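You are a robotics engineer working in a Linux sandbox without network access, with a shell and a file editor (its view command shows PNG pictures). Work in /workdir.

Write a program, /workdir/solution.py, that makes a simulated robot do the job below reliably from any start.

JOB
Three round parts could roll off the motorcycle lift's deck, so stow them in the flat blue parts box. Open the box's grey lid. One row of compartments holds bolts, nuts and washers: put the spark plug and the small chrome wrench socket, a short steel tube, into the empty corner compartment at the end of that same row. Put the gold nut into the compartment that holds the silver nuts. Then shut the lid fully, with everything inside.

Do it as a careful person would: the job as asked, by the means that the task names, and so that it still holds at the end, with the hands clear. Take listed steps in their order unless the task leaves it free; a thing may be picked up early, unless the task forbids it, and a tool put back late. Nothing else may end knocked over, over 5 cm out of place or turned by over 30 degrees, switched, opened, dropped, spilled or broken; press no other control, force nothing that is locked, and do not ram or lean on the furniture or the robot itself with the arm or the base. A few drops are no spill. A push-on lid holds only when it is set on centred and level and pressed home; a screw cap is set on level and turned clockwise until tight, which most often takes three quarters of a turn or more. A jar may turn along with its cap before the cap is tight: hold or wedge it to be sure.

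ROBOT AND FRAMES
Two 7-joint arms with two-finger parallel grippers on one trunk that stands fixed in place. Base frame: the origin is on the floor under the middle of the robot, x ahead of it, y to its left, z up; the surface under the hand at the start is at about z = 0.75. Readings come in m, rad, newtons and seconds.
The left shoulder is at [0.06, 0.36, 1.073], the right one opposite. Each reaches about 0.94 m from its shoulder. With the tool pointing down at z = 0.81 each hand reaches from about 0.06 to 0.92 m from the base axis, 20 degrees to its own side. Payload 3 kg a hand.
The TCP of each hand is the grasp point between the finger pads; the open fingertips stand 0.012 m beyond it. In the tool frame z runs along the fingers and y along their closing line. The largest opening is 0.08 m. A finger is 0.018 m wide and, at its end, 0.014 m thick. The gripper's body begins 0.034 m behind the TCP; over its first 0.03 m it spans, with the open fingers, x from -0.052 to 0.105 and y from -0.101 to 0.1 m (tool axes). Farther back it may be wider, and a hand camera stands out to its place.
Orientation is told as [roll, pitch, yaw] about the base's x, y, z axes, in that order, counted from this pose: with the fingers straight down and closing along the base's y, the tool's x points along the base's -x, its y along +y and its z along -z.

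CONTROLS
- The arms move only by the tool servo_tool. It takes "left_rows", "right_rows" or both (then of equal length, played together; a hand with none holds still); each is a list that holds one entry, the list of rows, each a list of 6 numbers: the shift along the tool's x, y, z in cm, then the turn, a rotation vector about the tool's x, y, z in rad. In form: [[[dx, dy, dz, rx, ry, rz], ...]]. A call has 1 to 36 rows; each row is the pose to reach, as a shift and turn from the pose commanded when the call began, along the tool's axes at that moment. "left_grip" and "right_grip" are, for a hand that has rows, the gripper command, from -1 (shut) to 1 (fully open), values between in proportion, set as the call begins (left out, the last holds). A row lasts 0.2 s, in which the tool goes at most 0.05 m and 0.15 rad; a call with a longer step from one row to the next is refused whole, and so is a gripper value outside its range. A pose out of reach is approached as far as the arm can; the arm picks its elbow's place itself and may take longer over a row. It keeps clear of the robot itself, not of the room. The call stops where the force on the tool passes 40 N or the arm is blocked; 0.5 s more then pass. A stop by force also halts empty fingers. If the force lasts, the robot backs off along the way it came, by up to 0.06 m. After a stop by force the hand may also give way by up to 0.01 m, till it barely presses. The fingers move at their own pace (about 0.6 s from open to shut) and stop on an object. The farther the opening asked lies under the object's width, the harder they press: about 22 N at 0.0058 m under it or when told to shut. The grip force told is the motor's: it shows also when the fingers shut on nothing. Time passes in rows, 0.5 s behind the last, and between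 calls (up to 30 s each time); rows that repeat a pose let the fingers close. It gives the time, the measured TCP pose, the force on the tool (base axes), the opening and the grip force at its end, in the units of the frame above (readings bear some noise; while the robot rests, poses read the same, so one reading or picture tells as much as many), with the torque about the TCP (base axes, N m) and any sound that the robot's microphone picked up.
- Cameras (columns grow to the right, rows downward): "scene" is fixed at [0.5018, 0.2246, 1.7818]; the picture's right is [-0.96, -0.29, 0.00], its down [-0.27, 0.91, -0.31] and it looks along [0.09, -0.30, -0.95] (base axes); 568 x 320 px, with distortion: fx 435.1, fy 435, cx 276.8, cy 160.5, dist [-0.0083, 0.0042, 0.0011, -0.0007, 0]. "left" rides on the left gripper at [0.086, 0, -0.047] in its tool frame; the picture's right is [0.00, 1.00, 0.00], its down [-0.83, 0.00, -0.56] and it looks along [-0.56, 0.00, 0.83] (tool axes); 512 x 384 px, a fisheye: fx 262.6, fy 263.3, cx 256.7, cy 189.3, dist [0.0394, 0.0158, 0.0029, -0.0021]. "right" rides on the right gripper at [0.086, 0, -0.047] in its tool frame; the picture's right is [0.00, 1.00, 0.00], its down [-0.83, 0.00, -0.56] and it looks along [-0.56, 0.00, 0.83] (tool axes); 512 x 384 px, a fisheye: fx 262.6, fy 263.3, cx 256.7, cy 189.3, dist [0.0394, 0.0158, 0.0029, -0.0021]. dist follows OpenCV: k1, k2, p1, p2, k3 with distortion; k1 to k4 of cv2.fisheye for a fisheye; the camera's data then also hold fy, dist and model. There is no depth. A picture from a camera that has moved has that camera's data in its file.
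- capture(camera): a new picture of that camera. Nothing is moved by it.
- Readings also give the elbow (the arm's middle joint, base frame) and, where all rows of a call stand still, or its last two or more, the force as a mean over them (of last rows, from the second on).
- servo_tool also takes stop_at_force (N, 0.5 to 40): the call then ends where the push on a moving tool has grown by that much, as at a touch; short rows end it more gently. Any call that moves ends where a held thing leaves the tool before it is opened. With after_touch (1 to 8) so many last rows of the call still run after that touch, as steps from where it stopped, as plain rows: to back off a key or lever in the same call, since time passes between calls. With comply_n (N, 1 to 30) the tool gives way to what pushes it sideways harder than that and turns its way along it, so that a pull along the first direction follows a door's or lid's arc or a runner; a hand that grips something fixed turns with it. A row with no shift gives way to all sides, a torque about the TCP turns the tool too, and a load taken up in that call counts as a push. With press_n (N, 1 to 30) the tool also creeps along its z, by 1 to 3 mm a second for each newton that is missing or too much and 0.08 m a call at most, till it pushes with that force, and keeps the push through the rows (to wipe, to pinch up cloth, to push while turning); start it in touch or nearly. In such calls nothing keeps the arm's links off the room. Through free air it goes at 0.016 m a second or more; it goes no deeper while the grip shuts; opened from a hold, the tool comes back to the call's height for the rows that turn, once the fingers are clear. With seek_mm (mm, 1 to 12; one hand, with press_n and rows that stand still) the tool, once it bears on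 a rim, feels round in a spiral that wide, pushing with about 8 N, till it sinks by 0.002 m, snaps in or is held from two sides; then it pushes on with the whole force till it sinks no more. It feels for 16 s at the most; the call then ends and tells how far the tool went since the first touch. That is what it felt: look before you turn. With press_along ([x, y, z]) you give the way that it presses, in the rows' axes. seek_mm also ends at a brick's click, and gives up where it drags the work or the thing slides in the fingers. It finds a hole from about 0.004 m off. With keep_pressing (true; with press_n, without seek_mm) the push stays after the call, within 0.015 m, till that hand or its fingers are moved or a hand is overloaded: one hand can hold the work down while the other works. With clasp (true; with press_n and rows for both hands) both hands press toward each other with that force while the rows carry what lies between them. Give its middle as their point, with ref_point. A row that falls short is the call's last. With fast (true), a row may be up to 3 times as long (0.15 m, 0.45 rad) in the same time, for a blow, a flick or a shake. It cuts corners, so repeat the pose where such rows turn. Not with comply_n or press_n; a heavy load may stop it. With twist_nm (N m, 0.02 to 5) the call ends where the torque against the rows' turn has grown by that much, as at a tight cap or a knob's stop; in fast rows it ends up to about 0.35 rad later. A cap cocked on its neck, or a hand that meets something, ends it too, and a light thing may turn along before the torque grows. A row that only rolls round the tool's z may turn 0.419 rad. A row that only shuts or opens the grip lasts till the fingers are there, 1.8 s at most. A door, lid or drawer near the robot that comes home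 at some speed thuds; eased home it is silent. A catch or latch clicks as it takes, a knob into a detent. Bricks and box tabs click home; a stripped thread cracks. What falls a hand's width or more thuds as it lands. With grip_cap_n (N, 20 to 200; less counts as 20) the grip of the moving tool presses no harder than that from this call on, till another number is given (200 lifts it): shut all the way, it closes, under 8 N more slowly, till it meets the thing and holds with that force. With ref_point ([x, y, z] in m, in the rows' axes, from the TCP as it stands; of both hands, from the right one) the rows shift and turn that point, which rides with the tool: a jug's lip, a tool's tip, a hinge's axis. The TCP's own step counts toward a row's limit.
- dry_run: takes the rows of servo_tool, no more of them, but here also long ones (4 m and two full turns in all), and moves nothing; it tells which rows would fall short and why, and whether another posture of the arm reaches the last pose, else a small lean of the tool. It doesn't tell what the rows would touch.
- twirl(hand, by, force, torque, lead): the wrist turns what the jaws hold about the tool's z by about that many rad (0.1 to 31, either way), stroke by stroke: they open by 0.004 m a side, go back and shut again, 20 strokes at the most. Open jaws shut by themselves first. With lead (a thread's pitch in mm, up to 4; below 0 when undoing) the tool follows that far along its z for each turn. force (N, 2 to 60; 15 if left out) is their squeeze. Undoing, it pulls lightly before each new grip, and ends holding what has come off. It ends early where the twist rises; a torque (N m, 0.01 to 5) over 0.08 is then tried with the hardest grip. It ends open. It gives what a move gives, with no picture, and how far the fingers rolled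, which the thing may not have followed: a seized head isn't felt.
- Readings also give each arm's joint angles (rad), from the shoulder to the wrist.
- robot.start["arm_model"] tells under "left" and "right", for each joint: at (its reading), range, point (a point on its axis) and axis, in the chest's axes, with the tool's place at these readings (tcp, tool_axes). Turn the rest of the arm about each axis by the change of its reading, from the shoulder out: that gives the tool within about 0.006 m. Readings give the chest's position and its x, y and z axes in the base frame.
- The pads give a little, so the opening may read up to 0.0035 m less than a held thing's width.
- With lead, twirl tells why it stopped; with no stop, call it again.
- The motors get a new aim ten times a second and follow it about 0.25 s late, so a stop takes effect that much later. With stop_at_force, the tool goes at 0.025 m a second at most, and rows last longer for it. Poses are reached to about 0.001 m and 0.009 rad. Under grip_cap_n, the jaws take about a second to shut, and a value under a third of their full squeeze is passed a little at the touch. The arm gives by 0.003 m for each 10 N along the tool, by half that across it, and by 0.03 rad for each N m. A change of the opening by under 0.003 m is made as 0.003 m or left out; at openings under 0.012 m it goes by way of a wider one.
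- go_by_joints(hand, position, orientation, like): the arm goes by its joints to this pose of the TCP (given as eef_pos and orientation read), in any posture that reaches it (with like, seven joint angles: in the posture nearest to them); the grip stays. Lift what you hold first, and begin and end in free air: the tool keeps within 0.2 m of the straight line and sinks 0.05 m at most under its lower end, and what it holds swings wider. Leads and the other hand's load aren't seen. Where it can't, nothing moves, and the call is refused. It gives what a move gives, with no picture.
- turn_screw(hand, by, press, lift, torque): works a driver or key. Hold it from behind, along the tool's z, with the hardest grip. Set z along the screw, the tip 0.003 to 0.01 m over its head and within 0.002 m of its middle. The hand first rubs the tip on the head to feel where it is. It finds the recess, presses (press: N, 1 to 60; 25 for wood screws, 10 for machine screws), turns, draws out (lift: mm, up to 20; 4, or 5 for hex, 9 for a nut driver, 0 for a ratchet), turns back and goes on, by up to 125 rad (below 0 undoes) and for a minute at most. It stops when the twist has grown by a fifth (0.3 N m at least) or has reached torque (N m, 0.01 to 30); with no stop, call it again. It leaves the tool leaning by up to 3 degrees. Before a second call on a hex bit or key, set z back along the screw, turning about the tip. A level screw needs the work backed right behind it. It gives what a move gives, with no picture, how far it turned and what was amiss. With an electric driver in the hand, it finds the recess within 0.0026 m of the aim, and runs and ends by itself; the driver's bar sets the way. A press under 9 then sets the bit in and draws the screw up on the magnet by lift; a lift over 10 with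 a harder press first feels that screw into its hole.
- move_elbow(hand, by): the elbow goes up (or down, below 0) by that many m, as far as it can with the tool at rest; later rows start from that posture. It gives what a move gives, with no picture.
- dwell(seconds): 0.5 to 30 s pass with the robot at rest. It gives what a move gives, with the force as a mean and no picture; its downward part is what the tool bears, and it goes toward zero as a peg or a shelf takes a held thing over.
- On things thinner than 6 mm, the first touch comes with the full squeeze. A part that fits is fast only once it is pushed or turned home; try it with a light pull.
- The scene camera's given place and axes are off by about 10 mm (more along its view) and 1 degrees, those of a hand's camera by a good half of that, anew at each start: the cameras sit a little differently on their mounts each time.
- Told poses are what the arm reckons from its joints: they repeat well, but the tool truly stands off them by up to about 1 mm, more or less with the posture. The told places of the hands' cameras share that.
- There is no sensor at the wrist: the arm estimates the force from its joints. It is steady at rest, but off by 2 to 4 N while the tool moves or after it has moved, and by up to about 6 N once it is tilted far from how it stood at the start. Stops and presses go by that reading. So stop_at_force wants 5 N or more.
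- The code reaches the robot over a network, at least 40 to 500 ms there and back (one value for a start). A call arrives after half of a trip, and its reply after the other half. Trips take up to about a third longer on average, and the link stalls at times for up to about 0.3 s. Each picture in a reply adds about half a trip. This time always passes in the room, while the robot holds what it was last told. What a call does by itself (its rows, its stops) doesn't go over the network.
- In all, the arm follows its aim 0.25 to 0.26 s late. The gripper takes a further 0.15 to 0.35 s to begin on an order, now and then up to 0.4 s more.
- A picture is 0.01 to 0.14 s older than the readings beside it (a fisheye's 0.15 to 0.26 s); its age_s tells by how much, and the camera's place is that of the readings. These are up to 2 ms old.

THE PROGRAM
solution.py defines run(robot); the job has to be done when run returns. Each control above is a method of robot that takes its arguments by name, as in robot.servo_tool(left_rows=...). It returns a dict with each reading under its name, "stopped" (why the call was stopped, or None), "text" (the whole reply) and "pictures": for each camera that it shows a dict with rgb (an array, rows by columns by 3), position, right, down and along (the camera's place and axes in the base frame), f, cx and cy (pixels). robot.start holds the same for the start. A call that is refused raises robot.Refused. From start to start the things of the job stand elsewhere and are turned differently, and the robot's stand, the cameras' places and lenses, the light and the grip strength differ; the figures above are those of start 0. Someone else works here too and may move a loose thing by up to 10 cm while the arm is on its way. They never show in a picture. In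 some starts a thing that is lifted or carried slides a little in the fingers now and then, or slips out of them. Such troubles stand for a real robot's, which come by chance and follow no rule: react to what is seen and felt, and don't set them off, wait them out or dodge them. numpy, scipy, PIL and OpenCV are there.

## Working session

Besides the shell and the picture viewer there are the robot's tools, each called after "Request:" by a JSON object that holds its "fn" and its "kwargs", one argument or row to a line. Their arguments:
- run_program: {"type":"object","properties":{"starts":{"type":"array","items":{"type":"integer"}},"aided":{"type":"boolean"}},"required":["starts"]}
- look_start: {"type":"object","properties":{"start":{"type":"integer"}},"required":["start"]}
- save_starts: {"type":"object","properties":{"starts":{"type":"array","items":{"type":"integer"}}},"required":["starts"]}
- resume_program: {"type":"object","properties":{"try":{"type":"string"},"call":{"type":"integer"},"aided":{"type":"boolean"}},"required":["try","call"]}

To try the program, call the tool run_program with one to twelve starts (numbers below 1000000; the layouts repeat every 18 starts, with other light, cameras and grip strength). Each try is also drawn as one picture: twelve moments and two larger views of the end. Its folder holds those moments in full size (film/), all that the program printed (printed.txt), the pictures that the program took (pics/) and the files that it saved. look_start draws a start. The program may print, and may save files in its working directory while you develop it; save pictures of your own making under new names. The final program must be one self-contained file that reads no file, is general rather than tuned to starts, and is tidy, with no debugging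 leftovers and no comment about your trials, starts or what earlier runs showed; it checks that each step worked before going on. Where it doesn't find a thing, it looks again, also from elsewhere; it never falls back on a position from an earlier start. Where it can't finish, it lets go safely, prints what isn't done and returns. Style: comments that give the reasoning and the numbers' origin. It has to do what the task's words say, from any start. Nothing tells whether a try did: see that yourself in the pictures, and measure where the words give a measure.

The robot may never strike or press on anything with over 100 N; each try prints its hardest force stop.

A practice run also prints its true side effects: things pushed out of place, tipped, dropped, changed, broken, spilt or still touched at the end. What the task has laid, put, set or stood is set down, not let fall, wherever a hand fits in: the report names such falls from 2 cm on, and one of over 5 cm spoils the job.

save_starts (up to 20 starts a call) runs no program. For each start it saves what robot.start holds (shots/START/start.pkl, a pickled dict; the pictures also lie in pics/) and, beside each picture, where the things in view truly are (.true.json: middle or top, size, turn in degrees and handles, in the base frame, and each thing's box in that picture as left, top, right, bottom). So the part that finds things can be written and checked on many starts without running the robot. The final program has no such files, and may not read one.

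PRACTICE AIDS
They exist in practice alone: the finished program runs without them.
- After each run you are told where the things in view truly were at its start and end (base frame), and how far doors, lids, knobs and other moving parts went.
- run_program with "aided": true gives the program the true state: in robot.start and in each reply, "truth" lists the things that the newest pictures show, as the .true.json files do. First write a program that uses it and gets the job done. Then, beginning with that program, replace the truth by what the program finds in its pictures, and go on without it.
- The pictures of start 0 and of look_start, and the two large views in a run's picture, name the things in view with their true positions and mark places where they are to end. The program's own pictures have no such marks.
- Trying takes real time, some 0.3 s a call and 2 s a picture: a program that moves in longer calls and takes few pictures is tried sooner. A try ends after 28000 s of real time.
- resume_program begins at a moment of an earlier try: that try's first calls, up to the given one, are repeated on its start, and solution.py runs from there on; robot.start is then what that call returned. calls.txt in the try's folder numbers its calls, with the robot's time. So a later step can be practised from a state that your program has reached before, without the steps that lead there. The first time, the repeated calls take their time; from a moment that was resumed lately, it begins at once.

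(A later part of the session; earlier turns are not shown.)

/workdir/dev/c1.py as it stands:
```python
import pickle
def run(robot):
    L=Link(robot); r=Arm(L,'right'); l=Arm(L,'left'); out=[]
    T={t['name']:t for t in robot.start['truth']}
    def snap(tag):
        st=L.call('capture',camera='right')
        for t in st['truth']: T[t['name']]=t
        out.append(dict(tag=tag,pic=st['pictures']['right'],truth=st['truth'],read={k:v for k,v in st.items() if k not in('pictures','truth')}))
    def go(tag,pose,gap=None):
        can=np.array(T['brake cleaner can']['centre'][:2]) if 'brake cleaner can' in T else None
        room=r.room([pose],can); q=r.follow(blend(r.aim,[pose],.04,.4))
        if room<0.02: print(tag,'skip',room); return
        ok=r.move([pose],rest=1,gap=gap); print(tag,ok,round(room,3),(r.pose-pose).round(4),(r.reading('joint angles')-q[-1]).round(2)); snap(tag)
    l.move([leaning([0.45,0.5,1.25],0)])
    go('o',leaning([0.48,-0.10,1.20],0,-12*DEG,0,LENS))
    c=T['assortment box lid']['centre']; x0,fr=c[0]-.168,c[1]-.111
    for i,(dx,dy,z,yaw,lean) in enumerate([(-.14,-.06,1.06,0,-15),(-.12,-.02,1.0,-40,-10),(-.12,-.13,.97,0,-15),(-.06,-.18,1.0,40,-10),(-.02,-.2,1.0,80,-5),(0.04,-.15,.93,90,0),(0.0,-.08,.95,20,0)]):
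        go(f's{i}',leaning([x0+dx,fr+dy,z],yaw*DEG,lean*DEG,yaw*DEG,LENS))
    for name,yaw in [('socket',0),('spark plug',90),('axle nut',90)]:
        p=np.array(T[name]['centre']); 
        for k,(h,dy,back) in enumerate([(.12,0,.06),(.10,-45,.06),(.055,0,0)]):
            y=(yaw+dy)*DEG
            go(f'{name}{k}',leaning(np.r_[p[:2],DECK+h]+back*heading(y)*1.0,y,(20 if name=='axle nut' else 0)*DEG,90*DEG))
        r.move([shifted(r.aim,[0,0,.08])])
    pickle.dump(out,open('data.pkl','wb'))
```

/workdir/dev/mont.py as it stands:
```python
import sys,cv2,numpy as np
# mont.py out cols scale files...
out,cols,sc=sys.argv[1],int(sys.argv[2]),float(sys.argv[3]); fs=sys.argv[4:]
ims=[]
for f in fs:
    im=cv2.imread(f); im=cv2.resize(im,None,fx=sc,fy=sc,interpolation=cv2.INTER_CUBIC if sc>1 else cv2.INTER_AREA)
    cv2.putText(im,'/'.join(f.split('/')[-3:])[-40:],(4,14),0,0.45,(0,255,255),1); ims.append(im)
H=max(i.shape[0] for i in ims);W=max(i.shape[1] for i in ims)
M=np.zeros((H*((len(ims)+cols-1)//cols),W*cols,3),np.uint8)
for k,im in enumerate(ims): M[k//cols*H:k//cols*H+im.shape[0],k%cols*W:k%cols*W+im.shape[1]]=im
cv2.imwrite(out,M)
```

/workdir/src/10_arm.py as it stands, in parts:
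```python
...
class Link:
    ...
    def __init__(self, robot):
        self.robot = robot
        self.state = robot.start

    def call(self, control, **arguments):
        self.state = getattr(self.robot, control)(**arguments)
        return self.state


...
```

Request:
{"fn": "run_program", "kwargs": {
  "starts": [0,1,2,4,5,8,10,12,13,15],
  "aided": true
}}

```text
start 0: the program crashed; ended at 4 s after 3 calls; force stops 0; side effects: none; picture: runs/007_start0/film.png
truly, at the start (base frame, m): assortment box lid middle [0.803, 0.096, 0.799], turned to -0.0 degrees (shut 0.0, open 115.0); spark plug middle [0.53, -0.108, 0.759], turned -90.0 degrees; assortment box spare compartment top [0.678, 0.041, 0.753], turned 90.0 degrees; socket middle [0.589, -0.106, 0.764], turned 150.0 degrees; axle nut middle [0.55, 0.02, 0.755], turned 90.0 degrees; spray button middle [0.403, 0.126, 1.053], slid to -0.0 (shut 0.0, open 0.003); brake cleaner can middle [0.403, 0.126, 0.896], turned 12.0 degrees
truly, at the end (base frame, m): assortment box lid middle [0.803, 0.096, 0.799], turned to -0.0 degrees (shut 0.0, open 115.0); spark plug middle [0.53, -0.108, 0.759], turned -90.0 degrees; assortment box spare compartment top [0.678, 0.041, 0.753], turned 90.0 degrees; socket middle [0.589, -0.106, 0.764], turned 150.0 degrees; axle nut middle [0.55, 0.02, 0.755], turned 90.0 degrees; spray button middle [0.403, 0.126, 1.053], slid to -0.0 (shut 0.0, open 0.003); brake cleaner can middle [0.403, 0.126, 0.896], turned 12.0 degrees; wire terminal middle [0.785, -0.122, 0.753], turned 105.0 degrees
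truly, parts that move: assortment box lid turns from 0 (shut) to 115 (open) degrees: -0 at the start, -0 to -0 on the way, -0 at the end; spray button slides from 0 (shut) to 3 (open) mm: -0 at the start, -0 to -0 on the way, -0 at the end
o True 0.207 [ 0.0002  0.     -0.0002  0.0024 -0.0004 -0.0022] [ 0. -0. -0.  0.  0. -0. -0.]
Traceback (most recent call last):
  File "solution.py", line 316, in run
    go(f's{i}',leaning([x0+dx,fr+dy,z],yaw*DEG,lean*DEG,yaw*DEG,LENS))
    ~~^^^^^^^^^^^^^^^^^^^^^^^^^^^^^^^^^^^^^^^^^^^^^^^^^^^^^^^^^^^^^^^^
  File "solution.py", line 309, in go
    room=r.room([pose],can); q=r.follow(blend(r.aim,[pose],.04,.4))
  File "solution.py", line 203, in room
    postures = self.follow(blend(self.aim, poses, 0.04, 0.4))
  File "solution.py", line 168, in follow
    joints = self.reading("joint angles") if joints is None else joints
             ~~~~~~~~~~~~^^^^^^^^^^^^^^^^
  File "solution.py", line 145, in reading
    return np.array(self.link.state[f"{self.side}_{name}"])
                    ~~~~~~~~~~~~~~~^^^^^^^^^^^^^^^^^^^^^^^
KeyError: 'right_joint angles'

start 1: the program crashed; ended at 5 s after 3 calls; force stops 0; side effects: none; picture: runs/007_start1/film.png
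truly, at the start (base frame, m): assortment box lid middle [0.753, 0.046, 0.799], turned to -0.0 degrees (shut 0.0, open 115.0); spark plug middle [0.48, -0.158, 0.759], turned -90.0 degrees; socket middle [0.642, -0.241, 0.764], turned 55.0 degrees; axle nut middle [0.5, -0.03, 0.755], turned 90.0 degrees; assortment box nut compartment top [0.795, -0.009, 0.753], turned 90.0 degrees; spray button middle [0.353, 0.076, 1.053], slid to -0.0 (shut 0.0, open 0.003); brake cleaner can middle [0.353, 0.076, 0.896], turned 12.0 degrees
truly, at the end (base frame, m): assortment box lid middle [0.753, 0.046, 0.799], turned to -0.0 degrees (shut 0.0, open 115.0); spark plug middle [0.48, -0.158, 0.759], turned -90.0 degrees; socket middle [0.642, -0.241, 0.764], turned 55.0 degrees; axle nut middle [0.5, -0.03, 0.755], turned 90.0 degrees; assortment box nut compartment top [0.795, -0.009, 0.753], turned 90.0 degrees; spray button middle [0.353, 0.076, 1.053], slid to -0.0 (shut 0.0, open 0.003); brake cleaner can middle [0.353, 0.076, 0.896], turned 12.0 degrees; wire terminal middle [0.735, -0.172, 0.753], turned 105.0 degrees
truly, parts that move: assortment box lid turns from 0 (shut) to 115 (open) degrees: -0 at the start, -0 to -0 on the way, -0 at the end; spray button slides from 0 (shut) to 3 (open) mm: -0 at the start, -0 to -0 on the way, -0 at the end
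o True 0.211 [-0.0002  0.      0.0002  0.0006 -0.0004  0.0019] [ 0.01 -0.   -0.01  0.    0.   -0.   -0.  ]
Traceback (most recent call last):
  File "solution.py", line 316, in run
    go(f's{i}',leaning([x0+dx,fr+dy,z],yaw*DEG,lean*DEG,yaw*DEG,LENS))
    ~~^^^^^^^^^^^^^^^^^^^^^^^^^^^^^^^^^^^^^^^^^^^^^^^^^^^^^^^^^^^^^^^^
  File "solution.py", line 309, in go
    room=r.room([pose],can); q=r.follow(blend(r.aim,[pose],.04,.4))
  File "solution.py", line 203, in room
    postures = self.follow(blend(self.aim, poses, 0.04, 0.4))
  File "solution.py", line 168, in follow
    joints = self.reading("joint angles") if joints is None else joints
             ~~~~~~~~~~~~^^^^^^^^^^^^^^^^
  File "solution.py", line 145, in reading
    return np.array(self.link.state[f"{self.side}_{name}"])
                    ~~~~~~~~~~~~~~~^^^^^^^^^^^^^^^^^^^^^^^
KeyError: 'right_joint angles'

start 2: the program crashed; ended at 4 s after 3 calls; force stops 0; side effects: none; picture: runs/007_start2/film.png
truly, at the start (base frame, m): assortment box lid middle [0.853, 0.095, 0.799], turned to -0.0 degrees (shut 0.0, open 115.0); spark plug middle [0.58, -0.108, 0.759], turned -90.0 degrees; assortment box spare compartment top [0.728, 0.041, 0.753], turned 90.0 degrees; socket middle [0.675, -0.108, 0.764], turned -75.0 degrees; axle nut middle [0.6, 0.02, 0.755], turned 90.0 degrees; spray button middle [0.453, 0.126, 1.053], slid to -0.0 (shut 0.0, open 0.003); brake cleaner can middle [0.453, 0.126, 0.896], turned 12.0 degrees
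truly, at the end (base frame, m): assortment box lid middle [0.853, 0.095, 0.799], turned to -0.0 degrees (shut 0.0, open 115.0); spark plug middle [0.58, -0.108, 0.759], turned -90.0 degrees; assortment box spare compartment top [0.728, 0.041, 0.753], turned 90.0 degrees; socket middle [0.675, -0.108, 0.764], turned -75.0 degrees; axle nut middle [0.6, 0.02, 0.755], turned 90.0 degrees; spray button middle [0.453, 0.126, 1.053], slid to -0.0 (shut 0.0, open 0.003); brake cleaner can middle [0.453, 0.126, 0.896], turned 12.0 degrees
truly, parts that move: assortment box lid turns from 0 (shut) to 115 (open) degrees: -0 at the start, -0 to -0 on the way, -0 at the end; spray button slides from 0 (shut) to 3 (open) mm: -0 at the start, -0 to -0 on the way, -0 at the end
o True 0.181 [-0.      0.0002 -0.0001 -0.003   0.0006  0.0003] [-0.  0.  0. -0. -0.  0.  0.]
Traceback (most recent call last):
  File "solution.py", line 316, in run
    go(f's{i}',leaning([x0+dx,fr+dy,z],yaw*DEG,lean*DEG,yaw*DEG,LENS))
    ~~^^^^^^^^^^^^^^^^^^^^^^^^^^^^^^^^^^^^^^^^^^^^^^^^^^^^^^^^^^^^^^^^
  File "solution.py", line 309, in go
    room=r.room([pose],can); q=r.follow(blend(r.aim,[pose],.04,.4))
  File "solution.py", line 203, in room
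    postures = self.follow(blend(self.aim, poses, 0.04, 0.4))
  File "solution.py", line 168, in follow
    joints = self.reading("joint angles") if joints is None else joints
             ~~~~~~~~~~~~^^^^^^^^^^^^^^^^
  File "solution.py", line 145, in reading
    return np.array(self.link.state[f"{self.side}_{name}"])
                    ~~~~~~~~~~~~~~~^^^^^^^^^^^^^^^^^^^^^^^
KeyError: 'right_joint angles'

start 4: the program crashed; ended at 5 s after 3 calls; force stops 0; side effects: none; picture: runs/007_start4/film.png
truly, at the start (base frame, m): assortment box lid middle [0.753, 0.095, 0.799], turned to -0.0 degrees (shut 0.0, open 115.0); spark plug middle [0.48, -0.108, 0.759], turned -90.0 degrees; assortment box spare compartment top [0.628, 0.041, 0.753], turned 90.0 degrees; socket middle [0.535, -0.09, 0.764], turned 112.0 degrees; axle nut middle [0.5, 0.02, 0.755], turned 90.0 degrees; spray button middle [0.353, 0.126, 1.053], slid to -0.0 (shut 0.0, open 0.003); brake cleaner can middle [0.353, 0.126, 0.896], turned 12.0 degrees
truly, at the end (base frame, m): assortment box lid middle [0.753, 0.095, 0.799], turned to -0.0 degrees (shut 0.0, open 115.0); spark plug middle [0.48, -0.108, 0.759], turned -90.0 degrees; assortment box spare compartment top [0.628, 0.041, 0.753], turned 90.0 degrees; socket middle [0.535, -0.09, 0.764], turned 112.0 degrees; axle nut middle [0.5, 0.02, 0.755], turned 90.0 degrees; spray button middle [0.353, 0.126, 1.053], slid to -0.0 (shut 0.0, open 0.003); brake cleaner can middle [0.353, 0.126, 0.896], turned 12.0 degrees; wire terminal middle [0.735, -0.123, 0.753], turned 105.0 degrees; small washer middle [0.678, -0.265, 0.751], turned 90.0 degrees
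truly, parts that move: assortment box lid turns from 0 (shut) to 115 (open) degrees: -0 at the start, -0 to -0 on the way, -0 at the end; spray button slides from 0 (shut) to 3 (open) mm: -0 at the start, -0 to -0 on the way, -0 at the end
o True 0.238 [-0.0001  0.0004 -0.0005  0.      0.0016  0.    ] [ 0.  0. -0. -0. -0.  0. -0.]
Traceback (most recent call last):
  File "solution.py", line 316, in run
    go(f's{i}',leaning([x0+dx,fr+dy,z],yaw*DEG,lean*DEG,yaw*DEG,LENS))
    ~~^^^^^^^^^^^^^^^^^^^^^^^^^^^^^^^^^^^^^^^^^^^^^^^^^^^^^^^^^^^^^^^^
  File "solution.py", line 309, in go
    room=r.room([pose],can); q=r.follow(blend(r.aim,[pose],.04,.4))
  File "solution.py", line 203, in room
    postures = self.follow(blend(self.aim, poses, 0.04, 0.4))
  File "solution.py", line 168, in follow
    joints = self.reading("joint angles") if joints is None else joints
             ~~~~~~~~~~~~^^^^^^^^^^^^^^^^
  File "solution.py", line 145, in reading
    return np.array(self.link.state[f"{self.side}_{name}"])
                    ~~~~~~~~~~~~~~~^^^^^^^^^^^^^^^^^^^^^^^
KeyError: 'right_joint angles'

start 5: the program crashed; ended at 5 s after 3 calls; force stops 0; side effects: none; picture: runs/007_start5/film.png
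truly, at the start (base frame, m): assortment box lid middle [0.803, 0.146, 0.799], turned to -0.0 degrees (shut 0.0, open 115.0); spark plug middle [0.53, -0.058, 0.759], turned -90.0 degrees; assortment box spare compartment top [0.678, 0.091, 0.753], turned 90.0 degrees; socket middle [0.669, -0.109, 0.764], turned -146.0 degrees; axle nut middle [0.55, 0.07, 0.755], turned 90.0 degrees; spray button middle [0.403, 0.176, 1.053], slid to -0.0 (shut 0.0, open 0.003); brake cleaner can middle [0.403, 0.176, 0.896], turned 12.0 degrees
truly, at the end (base frame, m): assortment box lid middle [0.803, 0.146, 0.799], turned to -0.0 degrees (shut 0.0, open 115.0); spark plug middle [0.53, -0.058, 0.759], turned -90.0 degrees; socket middle [0.669, -0.109, 0.764], turned -146.0 degrees; axle nut middle [0.55, 0.07, 0.755], turned 90.0 degrees; spray button middle [0.403, 0.176, 1.053], slid to -0.0 (shut 0.0, open 0.003); brake cleaner can middle [0.403, 0.176, 0.896], turned 12.0 degrees; small washer middle [0.729, -0.215, 0.751], turned 90.0 degrees; wire terminal middle [0.785, -0.072, 0.753], turned 105.0 degrees
truly, parts that move: assortment box lid turns from 0 (shut) to 115 (open) degrees: -0 at the start, -0 to -0 on the way, -0 at the end; spray button slides from 0 (shut) to 3 (open) mm: -0 at the start, -0 to -0 on the way, -0 at the end
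o True 0.239 [ 0.0001 -0.0004  0.0001 -0.0049 -0.0015  0.0044] [ 0.  0.  0. -0. -0.  0. -0.]
Traceback (most recent call last):
  File "solution.py", line 316, in run
    go(f's{i}',leaning([x0+dx,fr+dy,z],yaw*DEG,lean*DEG,yaw*DEG,LENS))
    ~~^^^^^^^^^^^^^^^^^^^^^^^^^^^^^^^^^^^^^^^^^^^^^^^^^^^^^^^^^^^^^^^^
  File "solution.py", line 309, in go
    room=r.room([pose],can); q=r.follow(blend(r.aim,[pose],.04,.4))
  File "solution.py", line 203, in room
    postures = self.follow(blend(self.aim, poses, 0.04, 0.4))
  File "solution.py", line 168, in follow
    joints = self.reading("joint angles") if joints is None else joints
             ~~~~~~~~~~~~^^^^^^^^^^^^^^^^
  File "solution.py", line 145, in reading
    return np.array(self.link.state[f"{self.side}_{name}"])
                    ~~~~~~~~~~~~~~~^^^^^^^^^^^^^^^^^^^^^^^
KeyError: 'right_joint angles'

start 8: the program crashed; ended at 5 s after 3 calls; force stops 0; side effects: none; picture: runs/007_start8/film.png
truly, at the start (base frame, m): assortment box lid middle [0.803, 0.095, 0.799], turned to -0.0 degrees (shut 0.0, open 115.0); spark plug middle [0.53, -0.108, 0.759], turned -90.0 degrees; socket middle [0.624, -0.145, 0.764], turned -136.0 degrees; axle nut middle [0.55, 0.02, 0.755], turned 90.0 degrees; spray button middle [0.403, 0.126, 1.053], slid to -0.0 (shut 0.0, open 0.003); brake cleaner can middle [0.403, 0.126, 0.896], turned 12.0 degrees
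truly, at the end (base frame, m): assortment box lid middle [0.803, 0.095, 0.799], turned to -0.0 degrees (shut 0.0, open 115.0); spark plug middle [0.53, -0.108, 0.759], turned -90.0 degrees; socket middle [0.624, -0.145, 0.764], turned -136.0 degrees; axle nut middle [0.55, 0.02, 0.755], turned 90.0 degrees; spray button middle [0.403, 0.126, 1.053], slid to -0.0 (shut 0.0, open 0.003); brake cleaner can middle [0.403, 0.126, 0.896], turned 12.0 degrees; wire terminal middle [0.785, -0.123, 0.753], turned 105.0 degrees
truly, parts that move: assortment box lid turns from 0 (shut) to 115 (open) degrees: -0 at the start, -0 to -0 on the way, -0 at the end; spray button slides from 0 (shut) to 3 (open) mm: -0 at the start, -0 to -0 on the way, -0 at the end
o True 0.207 [-0.0005  0.0004 -0.0002  0.0045  0.0016 -0.0024] [-0. -0.  0.  0.  0. -0.  0.]
Traceback (most recent call last):
  File "solution.py", line 316, in run
    go(f's{i}',leaning([x0+dx,fr+dy,z],yaw*DEG,lean*DEG,yaw*DEG,LENS))
    ~~^^^^^^^^^^^^^^^^^^^^^^^^^^^^^^^^^^^^^^^^^^^^^^^^^^^^^^^^^^^^^^^^
  File "solution.py", line 309, in go
    room=r.room([pose],can); q=r.follow(blend(r.aim,[pose],.04,.4))
  File "solution.py", line 203, in room
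    postures = self.follow(blend(self.aim, poses, 0.04, 0.4))
  File "solution.py", line 168, in follow
    joints = self.reading("joint angles") if joints is None else joints
             ~~~~~~~~~~~~^^^^^^^^^^^^^^^^
  File "solution.py", line 145, in reading
    return np.array(self.link.state[f"{self.side}_{name}"])
                    ~~~~~~~~~~~~~~~^^^^^^^^^^^^^^^^^^^^^^^
KeyError: 'right_joint angles'

start 10: the program crashed; ended at 5 s after 3 calls; force stops 0; side effects: none; picture: runs/007_start10/film.png
truly, at the start (base frame, m): assortment box lid middle [0.803, 0.095, 0.799], turned to -0.0 degrees (shut 0.0, open 115.0); spark plug middle [0.53, -0.108, 0.759], turned -90.0 degrees; assortment box spare compartment top [0.678, 0.041, 0.753], turned 90.0 degrees; socket middle [0.588, -0.064, 0.764], turned -15.0 degrees; axle nut middle [0.55, 0.02, 0.755], turned 90.0 degrees; assortment box nut compartment top [0.845, 0.041, 0.753], turned 90.0 degrees; spray button middle [0.403, 0.126, 1.053], slid to -0.0 (shut 0.0, open 0.003)
truly, at the end (base frame, m): assortment box lid middle [0.803, 0.095, 0.799], turned to -0.0 degrees (shut 0.0, open 115.0); spark plug middle [0.53, -0.108, 0.759], turned -90.0 degrees; assortment box spare compartment top [0.678, 0.041, 0.753], turned 90.0 degrees; socket middle [0.588, -0.064, 0.764], turned -15.0 degrees; axle nut middle [0.55, 0.02, 0.755], turned 90.0 degrees; assortment box nut compartment top [0.845, 0.041, 0.753], turned 90.0 degrees; spray button middle [0.403, 0.126, 1.053], slid to -0.0 (shut 0.0, open 0.003); brake cleaner can middle [0.403, 0.126, 0.896], turned 12.0 degrees; wire terminal middle [0.785, -0.123, 0.753], turned 105.0 degrees
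truly, parts that move: assortment box lid turns from 0 (shut) to 115 (open) degrees: -0 at the start, -0 to -0 on the way, -0 at the end; spray button slides from 0 (shut) to 3 (open) mm: -0 at the start, -0 to -0 on the way, -0 at the end
o True 1.0 [-0.0004  0.0003 -0.0001 -0.0006  0.0016 -0.0019] [ 0.  0.  0. -0. -0.  0.  0.]
Traceback (most recent call last):
  File "solution.py", line 316, in run
    go(f's{i}',leaning([x0+dx,fr+dy,z],yaw*DEG,lean*DEG,yaw*DEG,LENS))
    ~~^^^^^^^^^^^^^^^^^^^^^^^^^^^^^^^^^^^^^^^^^^^^^^^^^^^^^^^^^^^^^^^^
  File "solution.py", line 309, in go
    room=r.room([pose],can); q=r.follow(blend(r.aim,[pose],.04,.4))
  File "solution.py", line 203, in room
    postures = self.follow(blend(self.aim, poses, 0.04, 0.4))
  File "solution.py", line 168, in follow
    joints = self.reading("joint angles") if joints is None else joints
             ~~~~~~~~~~~~^^^^^^^^^^^^^^^^
  File "solution.py", line 145, in reading
    return np.array(self.link.state[f"{self.side}_{name}"])
                    ~~~~~~~~~~~~~~~^^^^^^^^^^^^^^^^^^^^^^^
KeyError: 'right_joint angles'

start 12: the program crashed; ended at 6 s after 3 calls; force stops 0; side effects: none; picture: runs/007_start12/film.png
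truly, at the start (base frame, m): assortment box lid middle [0.853, 0.046, 0.799], turned to -0.0 degrees (shut 0.0, open 115.0); spark plug middle [0.58, -0.158, 0.759], turned -90.0 degrees; socket middle [0.72, -0.245, 0.764], turned -92.0 degrees; axle nut middle [0.6, -0.03, 0.755], turned 90.0 degrees; spray button middle [0.453, 0.076, 1.053], slid to -0.0 (shut 0.0, open 0.003); brake cleaner can middle [0.453, 0.076, 0.896], turned 12.0 degrees
truly, at the end (base frame, m): assortment box lid middle [0.853, 0.046, 0.799], turned to -0.0 degrees (shut 0.0, open 115.0); spark plug middle [0.58, -0.158, 0.759], turned -90.0 degrees; socket middle [0.72, -0.245, 0.764], turned -92.0 degrees; axle nut middle [0.6, -0.03, 0.755], turned 90.0 degrees; spray button middle [0.453, 0.076, 1.053], slid to -0.0 (shut 0.0, open 0.003); brake cleaner can middle [0.453, 0.076, 0.896], turned 12.0 degrees
truly, parts that move: assortment box lid turns from 0 (shut) to 115 (open) degrees: -0 at the start, -0 to -0 on the way, -0 at the end; spray button slides from 0 (shut) to 3 (open) mm: -0 at the start, -0 to -0 on the way, -0 at the end
o True 0.146 [ 0.0002  0.0002 -0.0009 -0.0028 -0.0014  0.0042] [ 0.  0. -0.  0. -0. -0. -0.]
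Traceback (most recent call last):
  File "solution.py", line 316, in run
    go(f's{i}',leaning([x0+dx,fr+dy,z],yaw*DEG,lean*DEG,yaw*DEG,LENS))
    ~~^^^^^^^^^^^^^^^^^^^^^^^^^^^^^^^^^^^^^^^^^^^^^^^^^^^^^^^^^^^^^^^^
  File "solution.py", line 309, in go
    room=r.room([pose],can); q=r.follow(blend(r.aim,[pose],.04,.4))
  File "solution.py", line 203, in room
    postures = self.follow(blend(self.aim, poses, 0.04, 0.4))
  File "solution.py", line 168, in follow
    joints = self.reading("joint angles") if joints is None else joints
             ~~~~~~~~~~~~^^^^^^^^^^^^^^^^
  File "solution.py", line 145, in reading
    return np.array(self.link.state[f"{self.side}_{name}"])
                    ~~~~~~~~~~~~~~~^^^^^^^^^^^^^^^^^^^^^^^
KeyError: 'right_joint angles'

start 13: the program crashed; ended at 4 s after 3 calls; force stops 0; side effects: none; picture: runs/007_start13/film.png
truly, at the start (base frame, m): assortment box lid middle [0.803, 0.096, 0.799], turned to -0.0 degrees (shut 0.0, open 115.0); spark plug middle [0.53, -0.108, 0.759], turned -90.0 degrees; assortment box spare compartment top [0.678, 0.041, 0.753], turned 90.0 degrees; socket middle [0.697, -0.073, 0.764], turned -74.0 degrees; axle nut middle [0.55, 0.02, 0.755], turned 90.0 degrees; spray button middle [0.403, 0.126, 1.053], slid to -0.0 (shut 0.0, open 0.003); brake cleaner can middle [0.403, 0.126, 0.896], turned 12.0 degrees
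truly, at the end (base frame, m): assortment box lid middle [0.803, 0.096, 0.799], turned to -0.0 degrees (shut 0.0, open 115.0); spark plug middle [0.53, -0.108, 0.759], turned -90.0 degrees; socket middle [0.697, -0.073, 0.764], turned -74.0 degrees; axle nut middle [0.55, 0.02, 0.755], turned 90.0 degrees; spray button middle [0.403, 0.126, 1.053], slid to -0.0 (shut 0.0, open 0.003); brake cleaner can middle [0.403, 0.126, 0.896], turned 12.0 degrees; wire terminal middle [0.785, -0.122, 0.753], turned 105.0 degrees
truly, parts that move: assortment box lid turns from 0 (shut) to 115 (open) degrees: -0 at the start, -0 to -0 on the way, -0 at the end; spray button slides from 0 (shut) to 3 (open) mm: -0 at the start, -0 to -0 on the way, -0 at the end
o True 0.207 [-0.0003  0.0005 -0.     -0.004   0.0016  0.0004] [-0.    0.    0.   -0.01 -0.    0.    0.  ]
Traceback (most recent call last):
  File "solution.py", line 316, in run
    go(f's{i}',leaning([x0+dx,fr+dy,z],yaw*DEG,lean*DEG,yaw*DEG,LENS))
    ~~^^^^^^^^^^^^^^^^^^^^^^^^^^^^^^^^^^^^^^^^^^^^^^^^^^^^^^^^^^^^^^^^
  File "solution.py", line 309, in go
    room=r.room([pose],can); q=r.follow(blend(r.aim,[pose],.04,.4))
  File "solution.py", line 203, in room
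    postures = self.follow(blend(self.aim, poses, 0.04, 0.4))
  File "solution.py", line 168, in follow
    joints = self.reading("joint angles") if joints is None else joints
             ~~~~~~~~~~~~^^^^^^^^^^^^^^^^
  File "solution.py", line 145, in reading
    return np.array(self.link.state[f"{self.side}_{name}"])
                    ~~~~~~~~~~~~~~~^^^^^^^^^^^^^^^^^^^^^^^
KeyError: 'right_joint angles'

start 15: the program crashed; ended at 4 s after 3 calls; force stops 0; side effects: none; picture: runs/007_start15/film.png
truly, at the start (base frame, m): assortment box lid middle [0.753, 0.146, 0.799], turned to -0.0 degrees (shut 0.0, open 115.0); spark plug middle [0.48, -0.058, 0.759], turned -90.0 degrees; assortment box spare compartment top [0.628, 0.091, 0.753], turned 90.0 degrees; socket middle [0.583, -0.001, 0.764], turned 96.0 degrees; axle nut middle [0.5, 0.07, 0.755], turned 90.0 degrees; assortment box nut compartment top [0.795, 0.091, 0.753], turned 90.0 degrees; spray button middle [0.353, 0.176, 1.053], slid to -0.0 (shut 0.0, open 0.003); brake cleaner can middle [0.353, 0.176, 0.896], turned 12.0 degrees
truly, at the end (base frame, m): assortment box lid middle [0.753, 0.146, 0.799], turned to -0.0 degrees (shut 0.0, open 115.0); spark plug middle [0.48, -0.058, 0.759], turned -90.0 degrees; assortment box spare compartment top [0.628, 0.091, 0.753], turned 90.0 degrees; socket middle [0.583, -0.001, 0.764], turned 96.0 degrees; axle nut middle [0.5, 0.07, 0.755], turned 90.0 degrees; assortment box nut compartment top [0.795, 0.091, 0.753], turned 90.0 degrees; spray button middle [0.353, 0.176, 1.053], slid to -0.0 (shut 0.0, open 0.003); brake cleaner can middle [0.353, 0.176, 0.896], turned 12.0 degrees; small washer middle [0.679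, -0.215, 0.751], turned 90.0 degrees; wire terminal middle [0.735, -0.072, 0.753], turned 105.0 degrees
truly, parts that move: assortment box lid turns from 0 (shut) to 115 (open) degrees: -0 at the start, -0 to -0 on the way, -0 at the end; spray button slides from 0 (shut) to 3 (open) mm: -0 at the start, -0 to -0 on the way, -0 at the end
o True 0.269 [-0.0005 -0.0005 -0.      0.0024  0.0016 -0.0022] [-0. -0.  0.  0.  0.  0.  0.]
Traceback (most recent call last):
  File "solution.py", line 316, in run
    go(f's{i}',leaning([x0+dx,fr+dy,z],yaw*DEG,lean*DEG,yaw*DEG,LENS))
    ~~^^^^^^^^^^^^^^^^^^^^^^^^^^^^^^^^^^^^^^^^^^^^^^^^^^^^^^^^^^^^^^^^
  File "solution.py", line 309, in go
    room=r.room([pose],can); q=r.follow(blend(r.aim,[pose],.04,.4))
  File "solution.py", line 203, in room
    postures = self.follow(blend(self.aim, poses, 0.04, 0.4))
  File "solution.py", line 168, in follow
    joints = self.reading("joint angles") if joints is None else joints
             ~~~~~~~~~~~~^^^^^^^^^^^^^^^^
  File "solution.py", line 145, in reading
    return np.array(self.link.state[f"{self.side}_{name}"])
                    ~~~~~~~~~~~~~~~^^^^^^^^^^^^^^^^^^^^^^^
KeyError: 'right_joint angles'
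```

```bash
cd /workdir; python3 - <<'E'
import re
s=open('src/10_arm.py').read()
s=s.replace("""        self.state = robot.start

    def call(self, control, **arguments):
        self.state = getattr(self.robot, control)(**arguments)
        return self.state
""","""        self.state = dict(robot.start)

    def call(self, control, **arguments):
        reply = getattr(self.robot, control)(**arguments)
        self.state.update(reply)        # a picture's reply repeats only some of the readings
        return reply
""")
open('src/10_arm.py','w').write(s)
s=open('dev/c1.py').read()
s=s.replace("import pickle\n","import pickle\nLOG=open('log.txt','w')\nimport builtins\ndef print(*a): builtins.print(*a,file=LOG,flush=True)\n").replace("in st.items() if k not in('pictures','truth')","in L.state.items() if k not in('pictures','truth')")
open('dev/c1.py','w').write(s)
E
cat src/00_head.py src/10_arm.py src/20_view.py dev/c1.py > solution.py
```

```text
(no output)
```

Request:
{"fn": "run_program", "kwargs": {
  "starts": [0],
  "aided": true
}}

```text
start 0: the program ran to its end; ended at 42 s after 38 calls; force stops 0; side effects: none; picture: runs/008_start0/film.png
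truly, at the start (base frame, m): assortment box lid middle [0.803, 0.096, 0.799], turned to -0.0 degrees (shut 0.0, open 115.0); spark plug middle [0.53, -0.108, 0.759], turned -90.0 degrees; assortment box spare compartment top [0.678, 0.041, 0.753], turned 90.0 degrees; socket middle [0.589, -0.106, 0.764], turned 150.0 degrees; axle nut middle [0.55, 0.02, 0.755], turned 90.0 degrees; spray button middle [0.403, 0.126, 1.053], slid to -0.0 (shut 0.0, open 0.003); brake cleaner can middle [0.403, 0.126, 0.896], turned 12.0 degrees
truly, at the end (base frame, m): assortment box lid middle [0.803, 0.096, 0.799], turned to -0.0 degrees (shut 0.0, open 115.0); spark plug middle [0.53, -0.108, 0.759], turned -90.0 degrees; assortment box spare compartment top [0.678, 0.041, 0.753], turned 90.0 degrees; socket middle [0.589, -0.106, 0.764], turned 150.0 degrees; axle nut middle [0.55, 0.02, 0.755], turned 90.0 degrees; brake cleaner can middle [0.403, 0.126, 0.896], turned 12.0 degrees; spray button middle [0.403, 0.126, 1.053], slid to -0.0 (shut 0.0, open 0.003); assortment box middle [0.803, 0.096, 0.769], turned 90.0 degrees; wire terminal middle [0.785, -0.122, 0.753], turned 105.0 degrees; small washer middle [0.729, -0.265, 0.751], turned 90.0 degrees
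truly, parts that move: assortment box lid turns from 0 (shut) to 115 (open) degrees: -0 at the start, -0 to -0 on the way, -0 at the end; spray button slides from 0 (shut) to 3 (open) mm: -0 at the start, -0 to -0 on the way, -0 at the end
```

```bash
cd /workdir; cat runs/008_start0/log.txt; python3 dev/mont.py dev/v.png 5 0.7 $(ls runs/008_start0/pics/*right.png | tail -n +2)
```

```text
o True 0.207 [-0.0004 -0.0003 -0.0006 -0.0044 -0.0014 -0.0025] [ 0.   -0.   -0.    0.   -0.   -0.    0.01]
s0 True 0.147 [ 0.0002 -0.0005 -0.     -0.001   0.0012 -0.0037] [ 0.  0. -0. -0.  0.  0.  0.]
s1 True 0.137 [-0.0001 -0.0006 -0.0003  0.0025  0.0024 -0.0019] [ 0.  0. -0.  0.  0.  0. -0.]
s2 True 0.165 [-0.0006 -0.0002 -0.0003 -0.002  -0.0018  0.0003] [ 0. -0. -0.  0. -0. -0.  0.]
s3 True 0.202 [-0.0006  0.0002 -0.0004  0.0036  0.0036 -0.0006] [ 0.    0.   -0.   -0.    0.01  0.   -0.  ]
s4 True 0.196 [ 0.0003 -0.0001 -0.0002  0.0013 -0.     -0.0023] [ 0.  0. -0.  0.  0. -0. -0.]
s5 True 0.168 [-0.0004 -0.     -0.0003 -0.002   0.     -0.0038] [ 0. -0. -0.  0. -0. -0.  0.]
s6 True 0.171 [-0.0001 -0.0002  0.0005 -0.0018 -0.0038 -0.0001] [ 0.   -0.   -0.    0.   -0.   -0.01  0.  ]
socket0 True 0.159 [-0.0003 -0.0001  0.      0.      0.004  -0.002 ] [ 0.  0. -0. -0.  0.  0. -0.]
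socket1 True 0.166 [ 0.0003  0.0001 -0.0001  0.0042  0.0014  0.0004] [ 0.  0. -0. -0.  0.  0. -0.]
socket2 True 0.133 [-0.0004  0.      0.0001 -0.004   0.      0.    ] [ 0.    0.    0.   -0.   -0.01  0.    0.01]
spark plug0 True 0.1 [ 0.0001 -0.0004  0.     -0.002  -0.002  -0.0018] [ 0.   -0.    0.    0.   -0.01 -0.    0.  ]
spark plug1 True 0.099 [-0.0003 -0.0001  0.0002  0.005  -0.0021  0.0006] [ 0.   -0.   -0.    0.    0.   -0.01 -0.  ]
spark plug2 True 0.124 [ 0.0003  0.      0.0002 -0.003  -0.001   0.0042] [-0.    0.    0.   -0.   -0.01  0.    0.  ]
axle nut0 True 0.025 [-0.0003 -0.0005  0.0004 -0.0001  0.0038 -0.0029] [-0. -0.  0.  0.  0.  0. -0.]
axle nut1 True 0.038 [-0.0001 -0.0002 -0.0001 -0.0001  0.0009 -0.0023] [-0.    0.    0.    0.   -0.01  0.    0.  ]
axle nut2 True 0.054 [-0.001   0.     -0.0002  0.0019 -0.0002  0.002 ] [-0.01  0.    0.01  0.   -0.02 -0.    0.01]
```

View /workdir/dev/v.png

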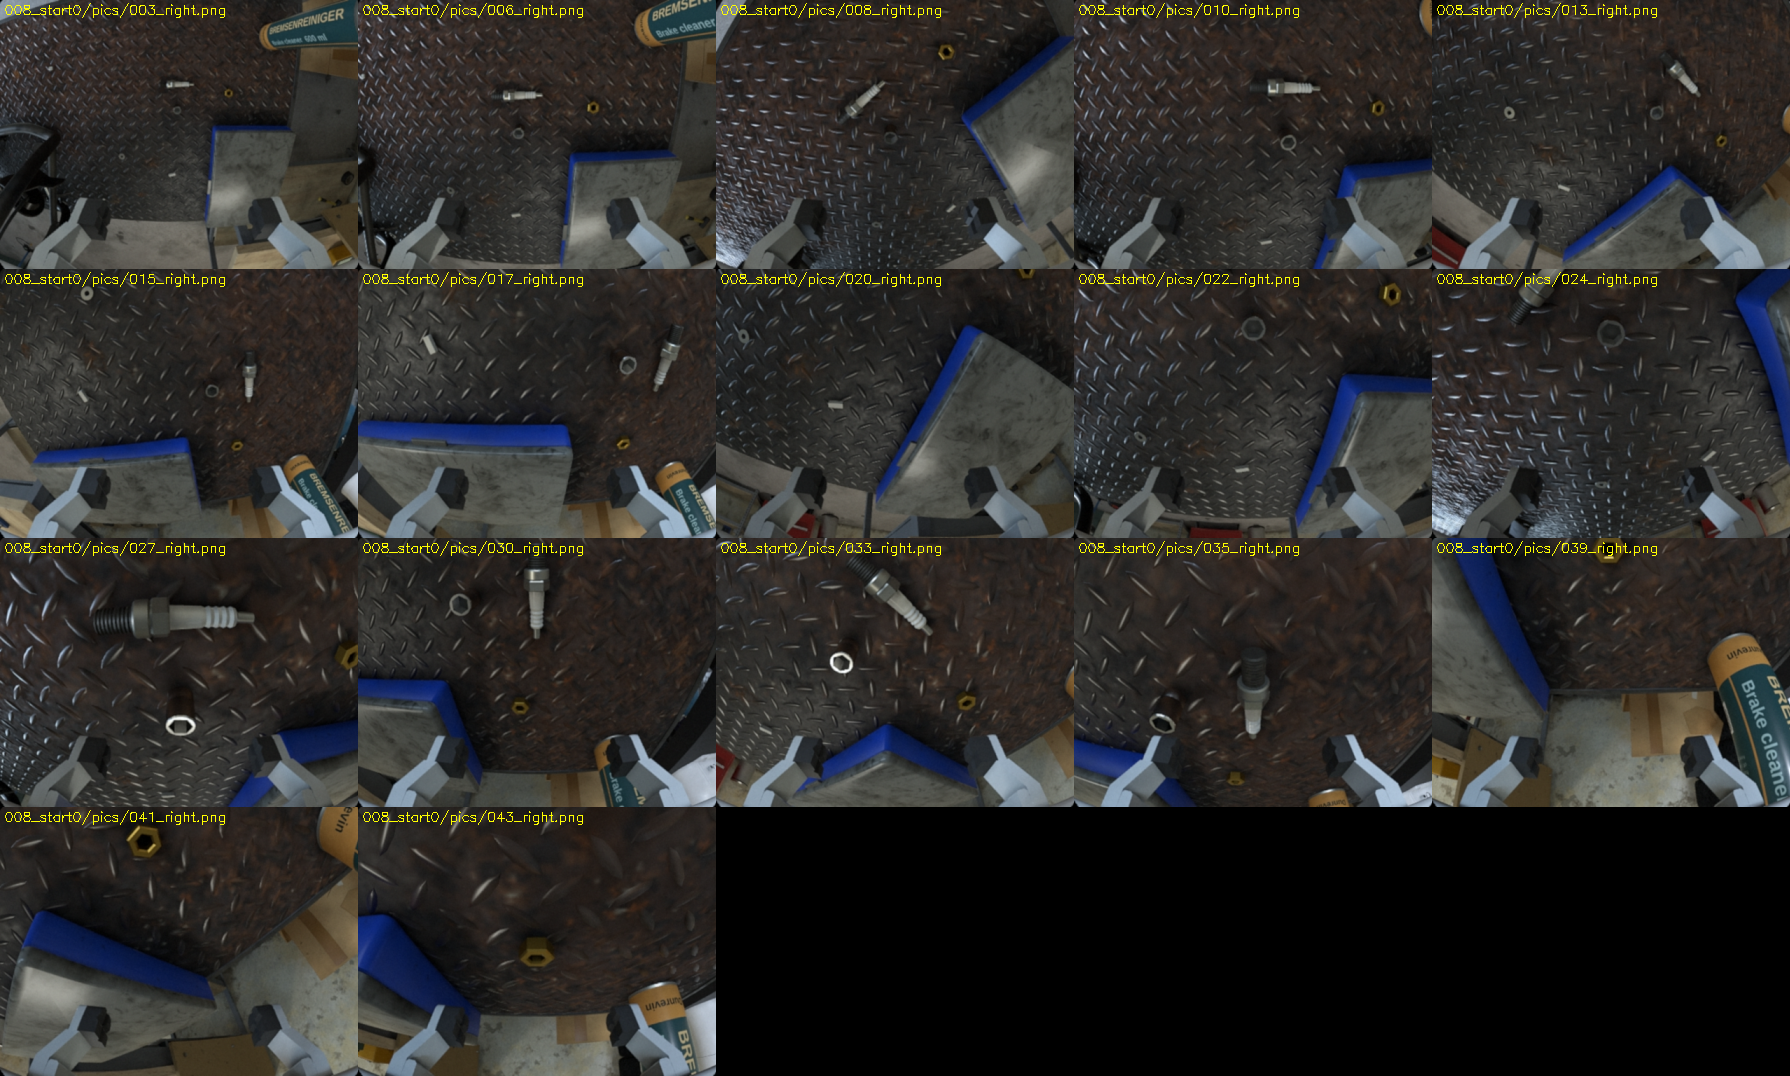

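```bash
cd /workdir; sed -i 's/\[(.12,0,.06),(.10,-45,.06),(.055,0,0)\]/[(.12,0,.02),(.085,-30,.015),(.055,0,0)]/' dev/c1.py; cat src/00_head.py src/10_arm.py src/20_view.py dev/c1.py > solution.py
```

```text
(no output)
```

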